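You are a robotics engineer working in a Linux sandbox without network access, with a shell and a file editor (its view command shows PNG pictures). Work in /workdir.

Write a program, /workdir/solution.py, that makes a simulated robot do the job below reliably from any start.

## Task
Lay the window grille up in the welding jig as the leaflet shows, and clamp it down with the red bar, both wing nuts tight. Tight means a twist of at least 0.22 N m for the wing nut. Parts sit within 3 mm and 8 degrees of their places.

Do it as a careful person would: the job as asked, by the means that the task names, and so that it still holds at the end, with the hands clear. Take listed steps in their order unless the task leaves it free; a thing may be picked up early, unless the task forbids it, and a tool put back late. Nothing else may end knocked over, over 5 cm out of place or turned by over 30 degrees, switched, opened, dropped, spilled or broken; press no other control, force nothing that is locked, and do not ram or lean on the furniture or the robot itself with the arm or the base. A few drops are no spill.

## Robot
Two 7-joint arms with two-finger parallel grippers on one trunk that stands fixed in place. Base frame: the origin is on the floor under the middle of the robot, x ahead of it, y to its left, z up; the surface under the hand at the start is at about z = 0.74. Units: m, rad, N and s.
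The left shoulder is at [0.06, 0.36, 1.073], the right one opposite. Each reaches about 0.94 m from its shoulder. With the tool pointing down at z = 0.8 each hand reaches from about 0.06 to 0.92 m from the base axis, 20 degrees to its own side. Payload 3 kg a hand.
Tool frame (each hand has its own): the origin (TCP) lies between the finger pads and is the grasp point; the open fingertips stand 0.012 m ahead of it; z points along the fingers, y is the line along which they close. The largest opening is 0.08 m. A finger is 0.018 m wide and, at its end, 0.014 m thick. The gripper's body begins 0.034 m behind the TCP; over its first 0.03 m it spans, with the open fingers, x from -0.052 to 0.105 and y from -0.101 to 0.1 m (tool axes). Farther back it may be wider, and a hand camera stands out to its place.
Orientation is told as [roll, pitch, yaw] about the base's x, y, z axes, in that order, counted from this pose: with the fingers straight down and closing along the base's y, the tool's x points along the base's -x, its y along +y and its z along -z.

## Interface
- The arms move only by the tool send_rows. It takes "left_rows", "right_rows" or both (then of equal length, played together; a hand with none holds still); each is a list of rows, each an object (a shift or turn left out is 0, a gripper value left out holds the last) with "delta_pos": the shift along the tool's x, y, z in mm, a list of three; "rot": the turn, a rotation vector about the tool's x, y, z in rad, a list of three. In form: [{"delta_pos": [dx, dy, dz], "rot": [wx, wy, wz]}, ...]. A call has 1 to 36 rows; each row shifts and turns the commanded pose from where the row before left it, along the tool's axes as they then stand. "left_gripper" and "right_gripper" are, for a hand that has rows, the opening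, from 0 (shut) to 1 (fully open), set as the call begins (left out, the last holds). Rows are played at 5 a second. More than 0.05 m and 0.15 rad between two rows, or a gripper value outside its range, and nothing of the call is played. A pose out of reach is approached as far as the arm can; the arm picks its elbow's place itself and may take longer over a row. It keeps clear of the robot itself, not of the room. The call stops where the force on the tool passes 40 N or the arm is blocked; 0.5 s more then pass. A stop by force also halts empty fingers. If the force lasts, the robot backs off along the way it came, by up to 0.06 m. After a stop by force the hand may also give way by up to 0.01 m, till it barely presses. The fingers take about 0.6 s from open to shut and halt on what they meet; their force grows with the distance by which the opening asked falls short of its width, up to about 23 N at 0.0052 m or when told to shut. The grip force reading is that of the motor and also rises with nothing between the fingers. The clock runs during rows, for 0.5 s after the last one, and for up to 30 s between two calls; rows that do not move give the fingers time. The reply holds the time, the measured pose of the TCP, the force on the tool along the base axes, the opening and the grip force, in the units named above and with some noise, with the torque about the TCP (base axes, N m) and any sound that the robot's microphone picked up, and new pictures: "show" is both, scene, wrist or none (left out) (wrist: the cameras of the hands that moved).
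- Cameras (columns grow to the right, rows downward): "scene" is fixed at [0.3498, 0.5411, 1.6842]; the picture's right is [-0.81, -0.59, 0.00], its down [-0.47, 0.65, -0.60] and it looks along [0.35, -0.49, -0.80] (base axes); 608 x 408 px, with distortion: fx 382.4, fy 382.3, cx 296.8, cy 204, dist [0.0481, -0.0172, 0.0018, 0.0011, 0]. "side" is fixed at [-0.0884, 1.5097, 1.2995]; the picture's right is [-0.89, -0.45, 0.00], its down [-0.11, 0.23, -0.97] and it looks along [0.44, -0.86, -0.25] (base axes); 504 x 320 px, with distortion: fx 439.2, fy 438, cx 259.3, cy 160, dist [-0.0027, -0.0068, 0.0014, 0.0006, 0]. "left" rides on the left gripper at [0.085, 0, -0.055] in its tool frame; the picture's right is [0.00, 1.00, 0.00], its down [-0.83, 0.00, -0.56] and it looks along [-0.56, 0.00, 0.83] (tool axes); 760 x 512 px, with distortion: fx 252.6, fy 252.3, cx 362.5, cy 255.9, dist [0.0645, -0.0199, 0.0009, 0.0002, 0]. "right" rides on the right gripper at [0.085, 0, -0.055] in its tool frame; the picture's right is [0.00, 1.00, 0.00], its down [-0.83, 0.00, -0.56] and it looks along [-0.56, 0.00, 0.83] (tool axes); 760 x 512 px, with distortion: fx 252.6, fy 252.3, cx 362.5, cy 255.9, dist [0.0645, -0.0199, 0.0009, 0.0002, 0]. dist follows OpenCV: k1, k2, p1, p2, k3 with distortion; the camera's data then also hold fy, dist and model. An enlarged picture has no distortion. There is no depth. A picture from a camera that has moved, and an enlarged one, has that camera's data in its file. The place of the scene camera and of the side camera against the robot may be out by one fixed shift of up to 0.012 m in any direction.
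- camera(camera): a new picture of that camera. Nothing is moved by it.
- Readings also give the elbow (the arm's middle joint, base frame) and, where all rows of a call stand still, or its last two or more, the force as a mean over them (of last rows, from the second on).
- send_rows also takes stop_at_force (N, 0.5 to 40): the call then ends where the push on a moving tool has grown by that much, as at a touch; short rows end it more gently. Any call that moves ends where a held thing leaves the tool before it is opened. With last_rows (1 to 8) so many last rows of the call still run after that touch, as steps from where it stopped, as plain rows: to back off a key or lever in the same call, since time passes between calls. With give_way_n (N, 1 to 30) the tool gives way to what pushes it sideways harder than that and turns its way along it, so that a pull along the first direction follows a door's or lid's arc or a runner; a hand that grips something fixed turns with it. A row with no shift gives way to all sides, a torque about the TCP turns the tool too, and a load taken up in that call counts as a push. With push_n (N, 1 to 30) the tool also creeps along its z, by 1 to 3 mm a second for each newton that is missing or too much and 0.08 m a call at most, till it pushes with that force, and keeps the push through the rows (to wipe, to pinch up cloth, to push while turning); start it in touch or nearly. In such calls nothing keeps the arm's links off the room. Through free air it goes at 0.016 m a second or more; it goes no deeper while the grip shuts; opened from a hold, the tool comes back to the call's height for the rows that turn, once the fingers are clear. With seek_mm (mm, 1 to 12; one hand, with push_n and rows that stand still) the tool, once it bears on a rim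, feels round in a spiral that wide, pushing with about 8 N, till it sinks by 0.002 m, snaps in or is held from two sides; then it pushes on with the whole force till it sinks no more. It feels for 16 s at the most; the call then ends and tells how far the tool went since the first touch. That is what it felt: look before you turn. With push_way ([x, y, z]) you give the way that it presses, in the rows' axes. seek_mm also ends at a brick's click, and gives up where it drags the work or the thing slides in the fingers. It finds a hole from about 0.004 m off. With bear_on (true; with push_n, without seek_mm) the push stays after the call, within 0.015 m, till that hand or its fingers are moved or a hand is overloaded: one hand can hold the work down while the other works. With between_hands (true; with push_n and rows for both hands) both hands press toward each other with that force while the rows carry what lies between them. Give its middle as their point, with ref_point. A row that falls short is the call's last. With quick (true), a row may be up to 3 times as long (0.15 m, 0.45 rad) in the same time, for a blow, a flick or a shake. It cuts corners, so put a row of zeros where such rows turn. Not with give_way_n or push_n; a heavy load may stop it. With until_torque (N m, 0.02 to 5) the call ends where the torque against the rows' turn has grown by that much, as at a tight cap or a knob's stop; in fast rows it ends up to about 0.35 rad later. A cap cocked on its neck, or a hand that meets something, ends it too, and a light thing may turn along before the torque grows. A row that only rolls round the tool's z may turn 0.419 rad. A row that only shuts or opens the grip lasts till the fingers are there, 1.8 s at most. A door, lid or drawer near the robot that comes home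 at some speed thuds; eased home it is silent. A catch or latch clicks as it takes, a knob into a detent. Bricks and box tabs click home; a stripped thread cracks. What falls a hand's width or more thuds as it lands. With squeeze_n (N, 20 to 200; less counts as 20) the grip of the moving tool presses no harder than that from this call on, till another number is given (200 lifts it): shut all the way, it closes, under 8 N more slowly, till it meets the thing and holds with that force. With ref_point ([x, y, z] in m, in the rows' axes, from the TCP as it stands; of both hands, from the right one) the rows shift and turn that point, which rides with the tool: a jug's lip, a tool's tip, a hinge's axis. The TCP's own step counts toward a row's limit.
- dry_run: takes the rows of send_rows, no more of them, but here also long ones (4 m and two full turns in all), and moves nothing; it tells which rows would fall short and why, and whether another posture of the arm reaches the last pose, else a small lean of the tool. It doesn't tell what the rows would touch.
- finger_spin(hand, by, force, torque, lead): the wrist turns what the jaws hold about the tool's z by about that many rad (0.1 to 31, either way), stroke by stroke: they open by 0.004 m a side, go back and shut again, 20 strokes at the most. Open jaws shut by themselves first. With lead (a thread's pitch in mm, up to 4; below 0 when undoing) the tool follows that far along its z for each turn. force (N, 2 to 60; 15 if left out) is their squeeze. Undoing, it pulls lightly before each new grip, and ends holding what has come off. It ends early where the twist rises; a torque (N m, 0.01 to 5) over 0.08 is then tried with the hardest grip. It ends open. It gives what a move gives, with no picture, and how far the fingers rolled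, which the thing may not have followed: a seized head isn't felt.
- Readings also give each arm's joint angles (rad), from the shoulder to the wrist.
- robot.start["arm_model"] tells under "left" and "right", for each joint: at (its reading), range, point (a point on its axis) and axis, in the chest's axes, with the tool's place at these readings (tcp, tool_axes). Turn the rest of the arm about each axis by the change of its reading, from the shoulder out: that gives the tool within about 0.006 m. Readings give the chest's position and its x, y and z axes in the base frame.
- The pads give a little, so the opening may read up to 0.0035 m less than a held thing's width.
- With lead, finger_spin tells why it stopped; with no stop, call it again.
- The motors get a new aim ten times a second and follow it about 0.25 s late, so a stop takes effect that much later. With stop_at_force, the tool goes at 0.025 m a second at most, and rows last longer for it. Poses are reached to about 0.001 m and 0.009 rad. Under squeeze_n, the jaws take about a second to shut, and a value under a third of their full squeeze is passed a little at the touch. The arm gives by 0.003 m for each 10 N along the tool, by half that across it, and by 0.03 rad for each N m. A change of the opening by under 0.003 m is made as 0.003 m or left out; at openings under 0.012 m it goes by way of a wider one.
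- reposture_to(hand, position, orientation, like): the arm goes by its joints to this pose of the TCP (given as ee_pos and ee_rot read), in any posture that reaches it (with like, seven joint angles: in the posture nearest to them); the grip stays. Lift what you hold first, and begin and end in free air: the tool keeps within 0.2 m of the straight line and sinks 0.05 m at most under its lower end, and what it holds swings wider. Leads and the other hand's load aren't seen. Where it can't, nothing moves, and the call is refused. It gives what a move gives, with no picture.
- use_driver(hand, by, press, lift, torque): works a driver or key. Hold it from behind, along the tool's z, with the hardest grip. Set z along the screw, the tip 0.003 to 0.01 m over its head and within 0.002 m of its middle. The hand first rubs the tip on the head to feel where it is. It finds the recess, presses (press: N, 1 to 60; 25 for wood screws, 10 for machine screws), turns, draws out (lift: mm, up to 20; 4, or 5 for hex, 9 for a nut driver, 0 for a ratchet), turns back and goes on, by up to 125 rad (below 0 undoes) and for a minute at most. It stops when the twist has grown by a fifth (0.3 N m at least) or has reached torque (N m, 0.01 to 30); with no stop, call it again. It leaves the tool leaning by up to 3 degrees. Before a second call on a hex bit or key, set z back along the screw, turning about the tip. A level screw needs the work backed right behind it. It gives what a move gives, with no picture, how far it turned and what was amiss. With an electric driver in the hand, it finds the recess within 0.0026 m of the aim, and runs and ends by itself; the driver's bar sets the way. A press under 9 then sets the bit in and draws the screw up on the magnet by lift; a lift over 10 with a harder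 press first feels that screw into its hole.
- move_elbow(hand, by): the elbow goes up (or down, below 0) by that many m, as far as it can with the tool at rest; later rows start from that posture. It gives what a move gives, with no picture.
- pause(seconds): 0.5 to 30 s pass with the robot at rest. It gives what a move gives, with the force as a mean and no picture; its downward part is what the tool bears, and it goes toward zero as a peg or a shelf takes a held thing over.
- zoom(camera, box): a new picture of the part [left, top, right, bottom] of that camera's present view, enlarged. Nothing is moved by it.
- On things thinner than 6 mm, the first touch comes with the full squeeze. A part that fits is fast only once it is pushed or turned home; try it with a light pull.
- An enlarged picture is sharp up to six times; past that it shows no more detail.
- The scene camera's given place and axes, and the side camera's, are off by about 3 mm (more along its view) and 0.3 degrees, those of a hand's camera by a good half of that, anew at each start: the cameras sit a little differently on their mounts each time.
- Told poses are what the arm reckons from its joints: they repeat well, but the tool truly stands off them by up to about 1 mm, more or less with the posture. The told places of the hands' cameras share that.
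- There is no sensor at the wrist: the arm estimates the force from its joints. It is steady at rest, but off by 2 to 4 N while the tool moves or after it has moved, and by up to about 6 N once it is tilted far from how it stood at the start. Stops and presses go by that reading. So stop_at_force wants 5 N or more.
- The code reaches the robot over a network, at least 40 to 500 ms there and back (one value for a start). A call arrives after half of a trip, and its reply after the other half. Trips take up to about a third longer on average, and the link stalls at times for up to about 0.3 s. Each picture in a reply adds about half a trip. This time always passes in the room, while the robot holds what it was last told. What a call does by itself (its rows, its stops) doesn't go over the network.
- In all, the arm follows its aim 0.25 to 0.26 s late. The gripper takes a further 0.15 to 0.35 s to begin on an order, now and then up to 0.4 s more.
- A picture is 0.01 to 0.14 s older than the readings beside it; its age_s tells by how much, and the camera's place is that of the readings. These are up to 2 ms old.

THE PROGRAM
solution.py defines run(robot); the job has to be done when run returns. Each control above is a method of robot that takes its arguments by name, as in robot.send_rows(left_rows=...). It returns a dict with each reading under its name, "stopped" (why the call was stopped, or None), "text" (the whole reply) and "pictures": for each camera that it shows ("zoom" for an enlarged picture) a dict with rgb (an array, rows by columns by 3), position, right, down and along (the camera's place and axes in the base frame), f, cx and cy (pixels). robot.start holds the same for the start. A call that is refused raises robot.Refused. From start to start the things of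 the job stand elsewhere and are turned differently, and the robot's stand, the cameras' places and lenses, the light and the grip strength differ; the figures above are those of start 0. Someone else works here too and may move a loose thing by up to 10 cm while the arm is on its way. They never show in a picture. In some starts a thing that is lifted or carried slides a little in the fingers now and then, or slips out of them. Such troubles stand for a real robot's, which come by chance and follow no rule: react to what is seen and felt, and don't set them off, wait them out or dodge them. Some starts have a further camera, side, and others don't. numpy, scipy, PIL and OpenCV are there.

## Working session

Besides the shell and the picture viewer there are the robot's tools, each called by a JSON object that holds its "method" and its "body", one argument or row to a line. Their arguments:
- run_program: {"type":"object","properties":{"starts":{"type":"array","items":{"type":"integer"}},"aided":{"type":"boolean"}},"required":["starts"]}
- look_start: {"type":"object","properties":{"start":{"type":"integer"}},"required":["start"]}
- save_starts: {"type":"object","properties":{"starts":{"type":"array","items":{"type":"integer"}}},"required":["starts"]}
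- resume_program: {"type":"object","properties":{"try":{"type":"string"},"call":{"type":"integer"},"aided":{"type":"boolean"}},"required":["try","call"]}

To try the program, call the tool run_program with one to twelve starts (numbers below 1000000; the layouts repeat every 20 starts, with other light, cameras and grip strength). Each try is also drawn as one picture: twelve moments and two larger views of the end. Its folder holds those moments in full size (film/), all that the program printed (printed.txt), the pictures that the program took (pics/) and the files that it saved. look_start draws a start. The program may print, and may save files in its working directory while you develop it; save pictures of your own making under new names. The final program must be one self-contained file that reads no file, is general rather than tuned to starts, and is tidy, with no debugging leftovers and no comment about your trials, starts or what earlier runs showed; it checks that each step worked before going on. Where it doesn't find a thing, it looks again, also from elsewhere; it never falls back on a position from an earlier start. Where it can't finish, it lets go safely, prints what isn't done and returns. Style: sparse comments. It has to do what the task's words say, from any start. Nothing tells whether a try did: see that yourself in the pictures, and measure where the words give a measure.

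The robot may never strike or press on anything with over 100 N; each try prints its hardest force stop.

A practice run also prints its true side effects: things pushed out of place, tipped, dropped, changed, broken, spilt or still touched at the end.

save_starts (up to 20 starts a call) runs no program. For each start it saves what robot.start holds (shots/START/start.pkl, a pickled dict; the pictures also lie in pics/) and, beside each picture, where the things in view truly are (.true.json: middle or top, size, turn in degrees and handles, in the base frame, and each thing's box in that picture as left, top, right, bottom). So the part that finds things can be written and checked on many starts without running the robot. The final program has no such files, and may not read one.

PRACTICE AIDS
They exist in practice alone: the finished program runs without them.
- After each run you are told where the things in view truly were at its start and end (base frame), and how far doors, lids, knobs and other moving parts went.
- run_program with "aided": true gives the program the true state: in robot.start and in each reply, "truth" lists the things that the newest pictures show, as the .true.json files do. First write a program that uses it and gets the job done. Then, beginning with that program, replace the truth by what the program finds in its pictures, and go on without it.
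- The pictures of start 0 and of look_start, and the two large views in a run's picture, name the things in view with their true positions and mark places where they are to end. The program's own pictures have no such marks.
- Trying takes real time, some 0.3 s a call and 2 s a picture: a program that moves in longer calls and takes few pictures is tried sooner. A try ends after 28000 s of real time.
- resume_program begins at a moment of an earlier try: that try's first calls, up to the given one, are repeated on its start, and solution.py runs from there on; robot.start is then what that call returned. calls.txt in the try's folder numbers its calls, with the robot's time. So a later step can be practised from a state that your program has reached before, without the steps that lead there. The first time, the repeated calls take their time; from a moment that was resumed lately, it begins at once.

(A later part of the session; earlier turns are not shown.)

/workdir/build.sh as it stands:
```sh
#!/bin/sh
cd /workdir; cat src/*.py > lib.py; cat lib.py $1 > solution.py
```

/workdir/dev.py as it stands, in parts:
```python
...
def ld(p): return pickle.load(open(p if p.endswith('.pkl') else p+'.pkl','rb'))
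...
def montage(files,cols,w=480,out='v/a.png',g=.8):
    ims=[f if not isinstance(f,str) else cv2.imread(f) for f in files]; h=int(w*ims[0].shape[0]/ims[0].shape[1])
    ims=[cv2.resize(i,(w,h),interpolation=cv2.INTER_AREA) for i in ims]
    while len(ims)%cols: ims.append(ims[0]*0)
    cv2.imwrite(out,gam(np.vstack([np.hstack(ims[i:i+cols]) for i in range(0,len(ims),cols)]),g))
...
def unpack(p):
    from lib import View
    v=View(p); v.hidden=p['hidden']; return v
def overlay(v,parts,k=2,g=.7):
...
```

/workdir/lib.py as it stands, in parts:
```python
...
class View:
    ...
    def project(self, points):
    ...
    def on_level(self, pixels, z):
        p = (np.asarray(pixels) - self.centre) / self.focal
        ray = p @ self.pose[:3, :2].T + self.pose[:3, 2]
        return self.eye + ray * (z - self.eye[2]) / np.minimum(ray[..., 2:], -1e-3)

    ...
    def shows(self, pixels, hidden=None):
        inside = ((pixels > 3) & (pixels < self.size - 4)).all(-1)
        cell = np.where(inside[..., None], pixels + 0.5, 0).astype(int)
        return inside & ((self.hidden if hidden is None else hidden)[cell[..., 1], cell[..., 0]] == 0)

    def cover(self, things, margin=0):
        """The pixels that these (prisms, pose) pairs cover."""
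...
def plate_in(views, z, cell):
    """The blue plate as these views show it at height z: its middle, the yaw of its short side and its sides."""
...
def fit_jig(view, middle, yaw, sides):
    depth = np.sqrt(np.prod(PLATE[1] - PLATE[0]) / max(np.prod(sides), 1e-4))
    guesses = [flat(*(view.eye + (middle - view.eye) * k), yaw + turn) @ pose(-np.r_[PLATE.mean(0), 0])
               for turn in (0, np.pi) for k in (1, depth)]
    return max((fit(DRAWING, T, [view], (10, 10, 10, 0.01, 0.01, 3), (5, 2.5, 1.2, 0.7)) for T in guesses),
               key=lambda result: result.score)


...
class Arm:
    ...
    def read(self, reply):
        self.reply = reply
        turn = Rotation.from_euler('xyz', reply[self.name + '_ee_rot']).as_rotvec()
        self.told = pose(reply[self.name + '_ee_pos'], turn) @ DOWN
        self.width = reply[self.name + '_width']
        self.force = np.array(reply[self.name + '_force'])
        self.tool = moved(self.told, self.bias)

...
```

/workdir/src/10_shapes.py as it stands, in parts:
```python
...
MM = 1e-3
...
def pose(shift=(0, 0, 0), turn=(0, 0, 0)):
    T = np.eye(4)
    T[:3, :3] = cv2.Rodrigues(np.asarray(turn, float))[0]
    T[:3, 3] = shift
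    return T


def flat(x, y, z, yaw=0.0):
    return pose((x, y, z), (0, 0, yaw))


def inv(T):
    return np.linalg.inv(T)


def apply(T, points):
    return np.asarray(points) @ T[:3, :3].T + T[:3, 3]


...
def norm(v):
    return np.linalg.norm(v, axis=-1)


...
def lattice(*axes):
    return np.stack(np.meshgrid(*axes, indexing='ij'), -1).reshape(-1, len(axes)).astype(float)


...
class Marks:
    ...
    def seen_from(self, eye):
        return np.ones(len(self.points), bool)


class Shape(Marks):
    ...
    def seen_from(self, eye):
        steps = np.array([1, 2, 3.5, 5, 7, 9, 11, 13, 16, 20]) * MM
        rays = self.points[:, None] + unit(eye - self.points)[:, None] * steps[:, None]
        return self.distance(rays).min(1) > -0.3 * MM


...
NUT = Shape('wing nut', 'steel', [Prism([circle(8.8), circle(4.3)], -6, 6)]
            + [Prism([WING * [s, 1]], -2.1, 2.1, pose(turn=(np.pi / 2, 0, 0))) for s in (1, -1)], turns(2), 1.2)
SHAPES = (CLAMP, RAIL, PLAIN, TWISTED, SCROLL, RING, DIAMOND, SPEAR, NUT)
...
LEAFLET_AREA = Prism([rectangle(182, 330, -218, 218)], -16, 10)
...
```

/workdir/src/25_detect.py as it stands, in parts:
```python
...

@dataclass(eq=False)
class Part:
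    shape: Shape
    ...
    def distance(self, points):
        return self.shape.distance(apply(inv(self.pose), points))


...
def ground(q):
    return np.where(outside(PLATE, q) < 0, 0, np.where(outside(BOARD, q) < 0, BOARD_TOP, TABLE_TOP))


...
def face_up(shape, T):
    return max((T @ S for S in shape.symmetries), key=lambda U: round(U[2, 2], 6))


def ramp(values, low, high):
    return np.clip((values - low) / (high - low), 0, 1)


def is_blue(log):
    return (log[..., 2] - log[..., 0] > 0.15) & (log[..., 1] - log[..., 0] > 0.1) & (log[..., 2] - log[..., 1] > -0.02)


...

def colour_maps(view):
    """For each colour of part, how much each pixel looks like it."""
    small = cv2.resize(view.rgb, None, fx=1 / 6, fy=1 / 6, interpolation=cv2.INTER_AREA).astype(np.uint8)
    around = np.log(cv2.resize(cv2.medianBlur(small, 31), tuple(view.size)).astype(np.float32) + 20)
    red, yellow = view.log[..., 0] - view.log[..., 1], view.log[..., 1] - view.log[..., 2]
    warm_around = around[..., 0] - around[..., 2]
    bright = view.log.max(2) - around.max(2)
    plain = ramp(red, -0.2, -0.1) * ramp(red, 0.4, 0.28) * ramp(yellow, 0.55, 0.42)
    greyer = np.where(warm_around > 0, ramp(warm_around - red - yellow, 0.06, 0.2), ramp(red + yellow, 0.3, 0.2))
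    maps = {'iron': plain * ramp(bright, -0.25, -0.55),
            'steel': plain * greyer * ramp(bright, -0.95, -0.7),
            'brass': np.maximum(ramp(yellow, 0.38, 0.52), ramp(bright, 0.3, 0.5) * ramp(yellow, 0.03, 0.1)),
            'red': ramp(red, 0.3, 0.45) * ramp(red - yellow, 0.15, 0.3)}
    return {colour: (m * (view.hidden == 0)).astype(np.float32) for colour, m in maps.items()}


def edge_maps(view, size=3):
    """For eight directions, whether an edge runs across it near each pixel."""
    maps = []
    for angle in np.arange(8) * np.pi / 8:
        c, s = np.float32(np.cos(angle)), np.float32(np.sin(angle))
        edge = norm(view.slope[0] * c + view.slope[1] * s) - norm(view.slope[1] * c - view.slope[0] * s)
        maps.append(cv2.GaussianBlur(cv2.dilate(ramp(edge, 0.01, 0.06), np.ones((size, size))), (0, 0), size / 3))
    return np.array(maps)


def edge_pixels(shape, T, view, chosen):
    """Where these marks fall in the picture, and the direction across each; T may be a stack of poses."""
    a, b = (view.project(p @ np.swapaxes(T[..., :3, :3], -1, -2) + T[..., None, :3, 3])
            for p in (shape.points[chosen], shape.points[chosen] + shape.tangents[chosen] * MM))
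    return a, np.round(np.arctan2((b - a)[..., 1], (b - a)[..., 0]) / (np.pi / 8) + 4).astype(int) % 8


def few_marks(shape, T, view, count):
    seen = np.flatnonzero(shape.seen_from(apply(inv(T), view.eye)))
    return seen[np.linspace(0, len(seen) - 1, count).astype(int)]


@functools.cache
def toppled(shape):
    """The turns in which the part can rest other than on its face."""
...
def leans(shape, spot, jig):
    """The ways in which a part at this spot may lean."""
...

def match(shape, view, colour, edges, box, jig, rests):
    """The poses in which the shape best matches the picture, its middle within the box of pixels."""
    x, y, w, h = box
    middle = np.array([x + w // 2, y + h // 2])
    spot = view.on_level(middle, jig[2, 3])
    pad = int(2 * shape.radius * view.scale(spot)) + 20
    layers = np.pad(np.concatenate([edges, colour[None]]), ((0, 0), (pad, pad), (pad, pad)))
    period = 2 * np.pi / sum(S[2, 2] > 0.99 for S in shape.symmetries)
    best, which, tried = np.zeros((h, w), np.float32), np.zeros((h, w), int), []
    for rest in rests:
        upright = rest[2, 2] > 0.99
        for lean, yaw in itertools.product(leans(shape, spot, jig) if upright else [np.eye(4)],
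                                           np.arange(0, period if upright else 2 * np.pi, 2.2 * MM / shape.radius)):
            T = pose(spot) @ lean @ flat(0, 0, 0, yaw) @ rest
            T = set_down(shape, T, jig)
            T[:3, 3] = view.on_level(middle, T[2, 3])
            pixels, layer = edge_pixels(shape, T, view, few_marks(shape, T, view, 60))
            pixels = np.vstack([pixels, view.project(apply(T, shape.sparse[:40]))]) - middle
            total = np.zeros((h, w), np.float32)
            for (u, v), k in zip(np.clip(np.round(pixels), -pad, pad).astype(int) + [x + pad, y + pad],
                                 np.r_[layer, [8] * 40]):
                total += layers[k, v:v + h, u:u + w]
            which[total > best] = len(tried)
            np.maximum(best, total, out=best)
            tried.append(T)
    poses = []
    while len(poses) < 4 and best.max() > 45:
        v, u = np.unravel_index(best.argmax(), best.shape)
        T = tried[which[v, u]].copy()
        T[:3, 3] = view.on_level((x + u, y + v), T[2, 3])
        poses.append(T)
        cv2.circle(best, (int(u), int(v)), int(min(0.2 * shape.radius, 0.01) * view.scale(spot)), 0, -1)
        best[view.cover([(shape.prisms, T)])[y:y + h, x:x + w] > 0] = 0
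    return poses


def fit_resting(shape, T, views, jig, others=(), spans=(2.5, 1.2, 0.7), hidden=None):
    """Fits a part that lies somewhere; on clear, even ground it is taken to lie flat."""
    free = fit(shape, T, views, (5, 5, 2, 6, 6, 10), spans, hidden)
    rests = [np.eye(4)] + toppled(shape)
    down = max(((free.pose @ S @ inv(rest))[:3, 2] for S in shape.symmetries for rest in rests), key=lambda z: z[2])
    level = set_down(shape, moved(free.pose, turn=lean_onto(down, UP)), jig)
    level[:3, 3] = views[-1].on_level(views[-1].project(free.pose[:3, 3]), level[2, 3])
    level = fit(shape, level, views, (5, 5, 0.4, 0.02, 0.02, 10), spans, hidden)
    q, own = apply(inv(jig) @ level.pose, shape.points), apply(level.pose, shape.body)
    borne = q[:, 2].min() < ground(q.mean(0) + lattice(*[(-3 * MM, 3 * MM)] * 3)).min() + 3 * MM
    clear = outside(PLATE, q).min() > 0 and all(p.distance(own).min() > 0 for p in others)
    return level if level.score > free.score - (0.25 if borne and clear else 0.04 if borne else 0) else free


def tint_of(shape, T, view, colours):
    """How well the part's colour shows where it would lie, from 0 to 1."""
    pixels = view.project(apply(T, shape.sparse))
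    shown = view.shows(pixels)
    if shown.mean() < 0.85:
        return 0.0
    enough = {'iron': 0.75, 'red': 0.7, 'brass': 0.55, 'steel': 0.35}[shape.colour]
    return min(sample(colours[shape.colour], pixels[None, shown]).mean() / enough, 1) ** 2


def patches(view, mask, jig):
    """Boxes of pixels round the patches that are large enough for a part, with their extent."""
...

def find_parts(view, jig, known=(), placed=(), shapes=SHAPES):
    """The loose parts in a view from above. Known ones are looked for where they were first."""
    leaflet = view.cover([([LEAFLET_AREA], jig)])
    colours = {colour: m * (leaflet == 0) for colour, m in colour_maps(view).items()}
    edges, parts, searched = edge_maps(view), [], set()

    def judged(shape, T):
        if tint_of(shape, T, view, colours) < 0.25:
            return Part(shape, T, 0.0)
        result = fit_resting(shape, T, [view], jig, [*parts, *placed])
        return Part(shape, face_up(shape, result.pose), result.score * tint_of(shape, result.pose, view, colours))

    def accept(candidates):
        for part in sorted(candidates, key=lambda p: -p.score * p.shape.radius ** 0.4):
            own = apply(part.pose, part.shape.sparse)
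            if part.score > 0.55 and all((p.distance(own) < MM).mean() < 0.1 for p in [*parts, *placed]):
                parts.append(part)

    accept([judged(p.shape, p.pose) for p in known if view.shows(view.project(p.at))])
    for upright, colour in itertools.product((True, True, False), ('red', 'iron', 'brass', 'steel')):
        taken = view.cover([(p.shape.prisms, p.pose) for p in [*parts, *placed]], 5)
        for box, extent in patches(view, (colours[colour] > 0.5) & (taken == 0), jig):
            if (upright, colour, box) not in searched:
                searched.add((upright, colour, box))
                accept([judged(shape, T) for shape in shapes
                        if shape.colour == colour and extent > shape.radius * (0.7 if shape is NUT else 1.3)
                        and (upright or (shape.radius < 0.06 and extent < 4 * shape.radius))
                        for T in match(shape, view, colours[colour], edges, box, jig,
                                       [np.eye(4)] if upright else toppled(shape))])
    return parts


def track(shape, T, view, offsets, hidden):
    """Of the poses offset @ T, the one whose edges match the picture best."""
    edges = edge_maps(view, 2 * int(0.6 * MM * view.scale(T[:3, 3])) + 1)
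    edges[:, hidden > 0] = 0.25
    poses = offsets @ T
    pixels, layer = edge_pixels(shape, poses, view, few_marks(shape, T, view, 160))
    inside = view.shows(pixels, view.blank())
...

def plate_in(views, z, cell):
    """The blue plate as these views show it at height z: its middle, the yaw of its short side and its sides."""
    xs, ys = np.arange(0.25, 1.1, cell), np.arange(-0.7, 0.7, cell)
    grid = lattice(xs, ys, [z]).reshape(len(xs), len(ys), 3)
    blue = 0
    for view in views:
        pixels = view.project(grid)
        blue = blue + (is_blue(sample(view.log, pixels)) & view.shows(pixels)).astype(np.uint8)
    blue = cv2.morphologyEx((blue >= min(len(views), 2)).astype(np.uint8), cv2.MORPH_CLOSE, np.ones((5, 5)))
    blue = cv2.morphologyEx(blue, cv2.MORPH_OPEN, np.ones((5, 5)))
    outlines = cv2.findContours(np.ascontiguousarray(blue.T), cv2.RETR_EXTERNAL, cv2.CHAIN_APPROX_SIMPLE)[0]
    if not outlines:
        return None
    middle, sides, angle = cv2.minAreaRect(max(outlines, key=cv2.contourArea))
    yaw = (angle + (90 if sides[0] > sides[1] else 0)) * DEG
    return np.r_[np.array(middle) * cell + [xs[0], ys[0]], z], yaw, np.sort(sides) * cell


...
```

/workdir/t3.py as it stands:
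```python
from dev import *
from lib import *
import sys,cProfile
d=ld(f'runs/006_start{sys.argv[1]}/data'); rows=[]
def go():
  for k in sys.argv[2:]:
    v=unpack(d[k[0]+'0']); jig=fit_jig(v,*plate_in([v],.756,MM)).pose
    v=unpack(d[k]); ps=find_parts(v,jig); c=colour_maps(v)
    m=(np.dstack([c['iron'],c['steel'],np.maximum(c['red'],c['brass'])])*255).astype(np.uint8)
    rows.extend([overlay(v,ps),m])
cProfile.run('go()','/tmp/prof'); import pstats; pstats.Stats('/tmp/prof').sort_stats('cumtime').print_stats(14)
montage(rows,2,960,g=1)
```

```bash
cd /workdir && python3 - <<'E'
s=open('src/25_detect.py').read()
a=s.index('def colour_maps'); b=s.index('@functools.cache\ndef toppled')
s=s[:a]+'''def colour_maps(view):
    """For each colour of part, how much each pixel looks like it."""
    scale = view.scale(view.on_level(view.size / 2, view.level))

    def stands_out(layer, size):
        kernel = np.ones((int(size * scale) | 1,) * 2, np.uint8)
        return layer - cv2.morphologyEx(cv2.GaussianBlur(layer, (0, 0), 2), cv2.MORPH_OPEN, kernel)

    red, yellow, light = view.log[..., 0] - view.log[..., 1], view.log[..., 1] - view.log[..., 2], view.log.max(2)
    darker = stands_out(-light, 0.07)
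    plain = ramp(red, -0.2, -0.1) * ramp(red, 0.36, 0.24) * ramp(yellow, 0.5, 0.35)
    by_plate = cv2.dilate(is_blue(view.log).astype(np.uint8), np.ones((int(0.04 * scale),) * 2, np.uint8))
    grey = np.maximum(ramp(stands_out(-red - yellow, 0.04), 0.1, 0.22), by_plate * ramp(red + yellow, 0.3, 0.2))
    maps = {'iron': plain * ramp(darker, 0.25, 0.55),
            'steel': plain * grey * ramp(darker, 1.0, 0.7),
            'brass': np.maximum(ramp(yellow, 0.3, 0.45) * ramp(stands_out(yellow, 0.04), 0.12, 0.22),
                                ramp(stands_out(light, 0.04), 0.3, 0.45) * ramp(yellow, 0.0, 0.08)),
            'red': ramp(stands_out(red, 0.05), 0.07, 0.14) * ramp(red - yellow, 0.08, 0.18) * ramp(red, 0.15, 0.25)}
    return {colour: (m * (view.hidden == 0)).astype(np.float32) for colour, m in maps.items()}


def edge_maps(view, spread):
    """For eight directions, whether an edge runs across it within so many pixels."""
    maps = []
    for angle in np.arange(8) * np.pi / 8:
        c, s = np.float32(np.cos(angle)), np.float32(np.sin(angle))
        edge = norm(view.slope[0] * c + view.slope[1] * s) - 1.5 * norm(view.slope[1] * c - view.slope[0] * s)
        across = np.zeros((3, 3), np.uint8)
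        for k in (-1, 0, 1):
            across[1 + round(k * s), 1 + round(k * c)] = 1
        edge = ramp(edge, 0.008, 0.04) * (edge >= cv2.dilate(edge, across))
        edge = cv2.dilate(edge, np.ones((2 * max(round(spread), 1) + 1,) * 2, np.uint8))
        maps.append(cv2.GaussianBlur(edge, (0, 0), max(spread / 2, 0.6)))
    return np.array(maps)


def apply_each(poses, points):
    return points @ np.swapaxes(poses[..., :3, :3], -1, -2) + poses[..., None, :3, 3]


def edge_pixels(shape, poses, view, chosen):
    """Where these marks fall in the picture, and the direction across each."""
    points = shape.points[chosen]
    a, b = (view.project(apply_each(poses, p)) for p in (points, points + shape.tangents[chosen] * MM))
    return a, np.round(np.arctan2((b - a)[..., 1], (b - a)[..., 0]) / (np.pi / 8) + 4).astype(int) % 8


@functools.cache
def few_marks(shape, eye, count):
    seen = np.flatnonzero(shape.seen_from(np.array(eye)))
    return seen[np.linspace(0, len(seen) - 1, count).astype(int)]


def marks_for(shape, T, view, count):
    eye = (view.eye - T[:3, 3]) @ T[:3, :3]
    cell = 0.04 if norm(eye) > 0.2 else 0.02
    return few_marks(shape, tuple(np.round(eye / cell) * cell), count)


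'''+s[b:]
a=s.index('def match('); b=s.index('def fit_resting')
s=s[:a]+'''def match(shape, view, colour, edges, box, jig, rests):
    """The resting poses in which the shape best matches the picture, its middle within the box of pixels."""
    x, y, w, h = box
    middle = np.array([x + w // 2, y + h // 2])
    spot = view.on_level(middle, jig[2, 3])
    scale = view.scale(spot)
    if max(w, h) > 0.06 * scale:
        halves = ([(x, y, w // 2, h), (x + w // 2, y, w - w // 2, h)] if w > h else
                  [(x, y, w, h // 2), (x, y + h // 2, w, h - h // 2)])
        return [found for half in halves for found in match(shape, view, colour, edges, half, jig, rests)]
    poses = []
    for rest in rests:
        upright = rest[2, 2] > 0.99
        period = 2 * np.pi / (sum(S[2, 2] > 0.99 for S in shape.symmetries) if upright else 1)
        spins = np.array([flat(0, 0, 0, yaw) for yaw in np.arange(0, period, 2.2 * MM / shape.radius)])
        poses += [pose(spot) @ lean @ spins @ rest for lean in (leans(shape, spot, jig) if upright else [np.eye(4)])]
    poses = np.concatenate(poses)
    q = apply_each(inv(jig) @ poses, shape.points[::3])
    poses[:, :3, 3] = view.on_level(middle, spot[2] + (ground(q) - q[..., 2]).max(1, keepdims=True))

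    def cells(pixels):
        return np.round(pixels).astype(int) @ [1, view.size[0]]

    stride = max(round(1.6 * MM * scale), 1)
    places = lattice(np.arange(x, x + w, stride), np.arange(y, y + h, stride))
    at, body = cells(places), cells(view.project(apply_each(poses, shape.sparse[:40])) - middle)
    i, j = np.nonzero(sum(colour.take(at[:, None] + body[:, k], mode='clip') for k in range(6))
                      > 4.2 * ENOUGH_COLOUR[shape.colour])
    tint = colour.take(at[i, None] + body[j], mode='clip').mean(1) / ENOUGH_COLOUR[shape.colour]
    i, j, tint = i[tint > 0.8], j[tint > 0.8], tint[tint > 0.8]
    if not len(i):
        return []
    used, j = np.unique(j, return_inverse=True)
    poses = poses[used]
    pixels, layer = edge_pixels(shape, poses, view, np.array([marks_for(shape, T, view, 70) for T in poses]))
    outline = cells(pixels - middle) + layer * colour.size
    scores = edges.take(at[i, None] + outline[j], mode='clip').mean(1) * np.minimum(tint, 1.1)
    found = []
    while len(found) < 3 and scores.max() > 0.35:
        k = scores.argmax()
        T = poses[j[k]].copy()
        T[:3, 3] = view.on_level(places[i[k]], T[2, 3])
        found.append((scores[k], T))
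        apart = np.abs(poses[:, :3, :3] - T[:3, :3]).max((1, 2)) * shape.radius
        scores[(norm(places[i] - places[i[k]]) < 0.25 * shape.radius * scale) & (apart[j] < 5 * MM)] = 0
    return found


def nudges(*ranges):
    """Steps along and about x, y and z; each range is a pair of limit and count."""
    steps = lattice(*(np.linspace(-limit, limit, count) for limit, count in ranges))
    poses = np.tile(np.eye(4), (len(steps), 1, 1))
    poses[:, :3, :3], poses[:, :3, 3] = Rotation.from_rotvec(steps[:, 3:]).as_matrix(), steps[:, :3]
    return poses


def best_of(shape, poses, view, edges):
    """Of these poses, the one whose edges match the picture best."""
    middle = poses[len(poses) // 2]
    pixels, layer = edge_pixels(shape, poses, view, marks_for(shape, middle, view, 160))
    inside = view.shows(pixels)
    cell = np.where(inside[..., None], pixels + 0.5, 0).astype(int)
    scores = np.where(inside, edges[layer, cell[..., 1], cell[..., 0]], 0.3).mean(1)
    return poses[(scores - 0.5 * norm(poses[:, :3, 3] - middle[:3, 3])).argmax()]


'''+s[b:]
s=s.replace('''    enough = {'iron': 0.75, 'red': 0.7, 'brass': 0.55, 'steel': 0.35}[shape.colour]
''','').replace('.mean() / enough, 1) ** 2','.mean() / ENOUGH_COLOUR[shape.colour], 1) ** 2')
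s=s.replace('''@dataclass(eq=False)
class Part''','''ENOUGH_COLOUR = {'iron': 0.75, 'red': 0.7, 'brass': 0.55, 'steel': 0.4}


@dataclass(eq=False)
class Part''')
a=s.index('def find_parts('); b=s.index('def plate_in')
s=s[:a]+'''def find_parts(view, jig, known=(), placed=(), shapes=SHAPES):
    """The loose parts in a view from above. Known ones are looked for where they were first."""
    leaflet = view.cover([([LEAFLET_AREA], jig)])
    colours = {colour: m * (leaflet == 0) for colour, m in colour_maps(view, jig).items()}
    spread = MM * view.scale(view.on_level(view.size / 2, jig[2, 3]))
    rough, fine, parts, searched = edge_maps(view, 1.3 * spread), edge_maps(view, 0.5 * spread), [], set()

    def judged(shape, T):
        steps = nudges((2 * MM, 7), (2 * MM, 7), (0, 1), (0, 1), (0, 1), (1.6 * MM / shape.radius, 5))
        T = best_of(shape, pose(T[:3, 3]) @ steps @ pose(-T[:3, 3]) @ T, view, fine)
        result = fit_resting(shape, T, [view], jig, [*parts, *placed])
        return Part(shape, face_up(shape, result.pose), result.score * tint_of(shape, result.pose, view, colours))

    def accept(candidates):
        for part in sorted(candidates, key=lambda p: -p.score * p.shape.radius ** 0.4):
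            own = apply(part.pose, part.shape.sparse)
            if part.score > 0.55 and all((p.distance(own) < MM).mean() < 0.1 for p in [*parts, *placed]):
                parts.append(part)

    def search(shape, box, upright):
        found = match(shape, view, colours[shape.colour], rough, box, jig, [np.eye(4)] if upright else toppled(shape))
        found.sort(key=lambda pair: -pair[0])
        return [judged(shape, T) for score, T in found[:4] if score > 0.8 * found[0][0]]

    accept([judged(p.shape, p.pose) for p in known if view.shows(view.project(p.at))])
    for upright, colour in itertools.product((True, True, False), ('red', 'iron', 'brass', 'steel')):
        taken = view.cover([(p.shape.prisms, p.pose) for p in [*parts, *placed]], round(4 * spread))
        for box, extent in patches(view, (colours[colour] > 0.5) & (taken == 0), jig):
            if (upright, colour, box) not in searched:
                searched.add((upright, colour, box))
                accept([part for shape in shapes
                        if shape.colour == colour and extent > shape.radius * (0.7 if shape is NUT else 1.3)
                        and (upright or (shape.radius < 0.06 and extent < 4 * shape.radius))
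                        for part in search(shape, box, upright)])
    return parts


'''+s[b:]
s=s.replace("def colour_maps(view):","def colour_maps(view, jig):").replace("view.level)","jig[2, 3])")
open('src/25_detect.py','w').write(s)
E
sed -i 's/colour_maps(v)/colour_maps(v,jig)/' t3.py; ./build.sh x_collect.py; export OMP_NUM_THREADS=1 OPENBLAS_NUM_THREADS=1; time python3 test_detect.py
```

```text
42 [l1 long rail s0.92 e3.8 dt0] [l1 long rail s0.98 e3.0 dt0] [l1 plain bar s0.72 e3.4 dt0] [l1 plain bar s0.92 e2.7 dt0] [l1 spear tip s0.61 e670.2 dt0] [l1 spear tip s0.58 e685.1 dt0] [l1 twisted bar s0.82 e3.8 dt0] [l1 twisted bar s0.85 e3.7 dt0] nut0.58/t3[141  30   6] [l1 spear tip s0.62 e682.0 dt90] [l1 spear tip s0.65 e703.3 dt90] [r1 spear tip s0.57 e226.9 dt0] [r1 spear tip s0.56 e233.8 dt0] nut0.72/t0[ -99 -325    0] nut0.60/t0[-84 -37   6] nut0.71/t0[ -83 -208    0] [r1 spear tip s0.60 e132.7 dt90] [r1 spear tip s0.58 e231.5 dt90] MISSED [] 25s
43 [l1 plain bar s0.79 e0.8 dt9] [l1 spear tip s0.59 e830.4 dt90] [l1 spear tip s0.63 e871.9 dt90] [l1 spear tip s0.72 e627.0 dt90] [l1 diamond s0.63 e487.2 dt74] nut0.68/t0[-171 -229  -10] nut0.70/t0[ -74 -418    0] [r1 spear tip s0.59 e120.8 dt90] [r1 spear tip s0.63 e53.9 dt90] [r2 ring s0.70 e1.7 dt1] [r2 scroll s0.59 e2.1 dt8] nut0.78/t0[ -73 -419    0] [r2 spear tip s0.61 e94.9 dt90] MISSED [] 22s
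44 [l1 plain bar s0.64 e3.4 dt0] [l1 spear tip s0.57 e610.0 dt18] [l1 spear tip s0.58 e645.9 dt22] [l1 spear tip s0.57 e670.8 dt0] [l1 spear tip s0.56 e827.5 dt0] [l1 spear tip s0.60 e612.7 dt0] [l1 spear tip s0.56 e615.7 dt0] [l1 spear tip s0.71 e792.7 dt90] [l1 spear tip s0.67 e590.7 dt85] [l1 diamond s0.63 e501.3 dt90] [l1 spear tip s0.72 e702.5 dt90] [r1 diamond s0.70 e0.2 dt0] [r1 spear tip s0.87 e1.6 dt4] nut0.62/t0[-198 -215  -10] nut0.60/t0[-136 -448  -10] [r1 spear tip s0.59 e62.4 dt90] [r2 ring s0.65 e0.9 dt0] [r2 ring s0.73 e0.8 dt0] [r2 spear tip s0.70 e111.2 dt89] [r2 spear tip s0.59 e195.8 dt90] [r2 spear tip s0.57 e226.9 dt90] [r2 spear tip s0.64 e342.2 dt90] MISSED [] 21s
46 [l1 plain bar s0.64 e1.7 dt0] [l1 spear tip s0.59 e648.3 dt28] [l1 spear tip s0.62 e816.0 dt28] [l1 spear tip s0.61 e783.2 dt28] [l1 spear tip s0.56 e680.5 dt28] [l1 spear tip s0.60 e822.5 dt62] [l1 spear tip s0.68 e655.0 dt62] [l1 spear tip s0.58 e675.6 dt62] [r1 ring s0.61 e1.1 dt1] [r1 scroll s0.58 e0.8 dt0] [r1 spear tip s0.92 e2.3 dt4] nut0.62/t0[-177 -237  -10] nut0.68/t0[-185 -185  -10] nut0.56/t94[-218 -418   -7] [r2 ring s0.65 e3.9 dt10] [r2 ring s0.72 e1.0 dt0] [r2 spear tip s0.57 e141.0 dt62] [r2 spear tip s0.66 e152.9 dt62] [r2 spear tip s0.76 e173.0 dt62] MISSED [] 20s
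47 [l1 clamp bar s0.73 e1.0 dt0] [l1 plain bar s0.63 e0.5 dt0] [l1 spear tip s0.59 e641.9 dt0] [l1 spear tip s0.57 e631.1 dt0] [l1 spear tip s0.56 e778.6 dt0] [l1 spear tip s0.56 e565.8 dt4] [l1 spear tip s0.62 e754.4 dt0] [l1 spear tip s0.59 e769.8 dt0] [l1 spear tip s0.60 e600.8 dt2] [l1 spear tip s0.57 e655.3 dt0] [l1 spear tip s0.58 e555.0 dt90] [l1 spear tip s0.68 e626.7 dt87] [l1 diamond s0.60 e550.5 dt90] [l1 spear tip s0.66 e598.8 dt90] [l1 spear tip s0.57 e591.0 dt90] [l1 spear tip s0.57 e609.0 dt90] [r1 spear tip s0.57 e176.2 dt0] nut0.79/t0[-175 -216  -10] nut0.72/t0[-125 -297    0] [r1 spear tip s0.63 e104.8 dt90] [r2 spear tip s0.56 e179.8 dt90] [r2 spear tip s0.76 e143.1 dt89] [r2 spear tip s0.74 e134.6 dt88] [r2 spear tip s0.63 e215.2 dt90] MISSED [] 22s
48 [l1 plain bar s0.64 e10.7 dt0] [l1 spear tip s0.56 e546.8 dt0] [l1 spear tip s0.60 e532.9 dt0] [l1 spear tip s0.58 e558.7 dt4] [l1 diamond s0.72 e531.3 dt88] [r1 spear tip s0.55 e79.3 dt0] nut0.67/t0[-117 -315    0] nut0.76/t0[ -95 -422    0] [r2 ring s0.66 e3.0 dt5] [r2 spear tip s0.56 e222.1 dt0] [r2 spear tip s0.71 e24.3 dt90] [r2 spear tip s0.81 e148.2 dt90] [r2 diamond s0.55 e282.9 dt90] [r2 spear tip s0.75 e197.9 dt87] [r2 spear tip s0.62 e269.7 dt90] [r2 spear tip s0.62 e310.5 dt89] MISSED ['plain bar'] 20s
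49 [l1 clamp bar s0.97 e0.9 dt10] [l1 long rail s0.91 e7.6 dt0] [l1 plain bar s0.75 e3.6 dt9] [l1 spear tip s0.57 e721.8 dt0] [l1 twisted bar s0.56 e174.5 dt0] [l1 spear tip s0.56 e733.1 dt0] [l1 spear tip s0.59 e743.9 dt90] [l1 spear tip s0.56 e759.1 dt90] [r1 spear tip s0.75 e0.8 dt0] [r1 spear tip s0.56 e185.4 dt0] nut0.73/t0[-187 -434  -10] nut0.77/t0[ -92 -305    0] [r1 spear tip s0.60 e174.9 dt90] [r1 spear tip s0.60 e158.7 dt56] [r2 scroll s0.61 e3.6 dt9] [r2 spear tip s0.56 e190.7 dt4] [r2 spear tip s0.55 e209.8 dt90] [r2 spear tip s0.69 e220.5 dt56] [r2 spear tip s0.57 e259.0 dt51] MISSED ['long rail'] 19s
53 [l1 spear tip s0.56 e776.5 dt28] [l1 twisted bar s0.71 e231.4 dt0] [r1 ring s0.55 e92.9 dt0] nut0.71/t0[-174 -413  -10] nut0.58/t0[-84 -37   6] [r1 spear tip s0.59 e35.9 dt90] [r1 spear tip s0.67 e133.5 dt90] nut0.75/t124[ -82 -455   -5] [r2 ring s0.69 e2.6 dt4] [r2 spear tip s0.57 e188.0 dt3] nut0.55/t0[ -81 -452  -10] [r2 spear tip s0.65 e113.0 dt89] [r2 spear tip s0.79 e124.2 dt90] MISSED ['long rail', 'plain bar'] 20s
56 [l1 plain bar s0.66 e0.7 dt0] [l1 plain bar s0.80 e5.7 dt0] [l1 spear tip s0.56 e729.5 dt41] [l1 spear tip s0.68 e697.5 dt49] [l1 spear tip s0.68 e743.2 dt49] [l1 diamond s0.71 e642.6 dt90] [l1 diamond s0.60 e685.6 dt90] [l1 spear tip s0.69 e626.5 dt49] [r1 spear tip s0.57 e68.2 dt0] [r1 spear tip s0.55 e105.7 dt0] nut0.59/t0[-170 -404  -10] nut0.68/t0[ -88 -404    0] [r1 spear tip s0.63 e101.5 dt90] [r2 scroll s0.74 e0.4 dt0] [r2 ring s0.74 e0.5 dt0] [r2 spear tip s0.73 e0.6 dt0] [r2 spear tip s0.56 e132.6 dt90] [r2 spear tip s0.57 e136.8 dt90] [r2 spear tip s0.64 e67.8 dt90] [r2 spear tip s0.55 e348.5 dt49] MISSED ['plain bar'] 20s
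57 [l1 plain bar s0.63 e0.3 dt0] [l1 spear tip s0.58 e603.1 dt0] [l1 spear tip s0.64 e499.5 dt2] [l1 spear tip s0.57 e721.2 dt0] [l1 spear tip s0.56 e539.8 dt0] [l1 spear tip s0.59 e532.4 dt4] [l1 spear tip s0.66 e558.8 dt90] [l1 spear tip s0.74 e529.9 dt90] [l1 diamond s0.61 e664.9 dt90] [l1 spear tip s0.74 e562.6 dt90] nut0.70/t0[-184 -355  -10] nut0.77/t0[ -87 -373    0] [r1 spear tip s0.62 e129.3 dt90] [r1 spear tip s0.58 e146.9 dt88] [r1 spear tip s0.63 e115.3 dt90] [r2 scroll s0.75 e6.9 dt5] [r2 spear tip s0.84 e149.7 dt90] [r2 spear tip s0.60 e178.2 dt88] MISSED ['iron scroll'] 19s
real	1m44.336s
user	3m11.435s
sys	0m4.544s
```

```bash
cd /workdir && cat > t3.py <<'E'
from dev import *
from lib import *
import sys
rows=[]
for a in sys.argv[1:]:
    d=ld(f'runs/006_start{a[:2]}/data'); k=a[2:]
    v=unpack(d[k[0]+'0']); jig=fit_jig(v,*plate_in([v],.756,MM)).pose
    v=unpack(d[k]); ps=find_parts(v,jig); c=colour_maps(v,jig)
    m=(np.dstack([c['iron'],c['steel'],np.maximum(c['red']*.5,c['brass'])])*255).astype(np.uint8)
    rows.extend([overlay(v,ps),m])
montage(rows,2,800,g=1)
E
export OMP_NUM_THREADS=1 OPENBLAS_NUM_THREADS=1; python3 t3.py 44l1 53l1 57r2
```

```text
(no output)
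```

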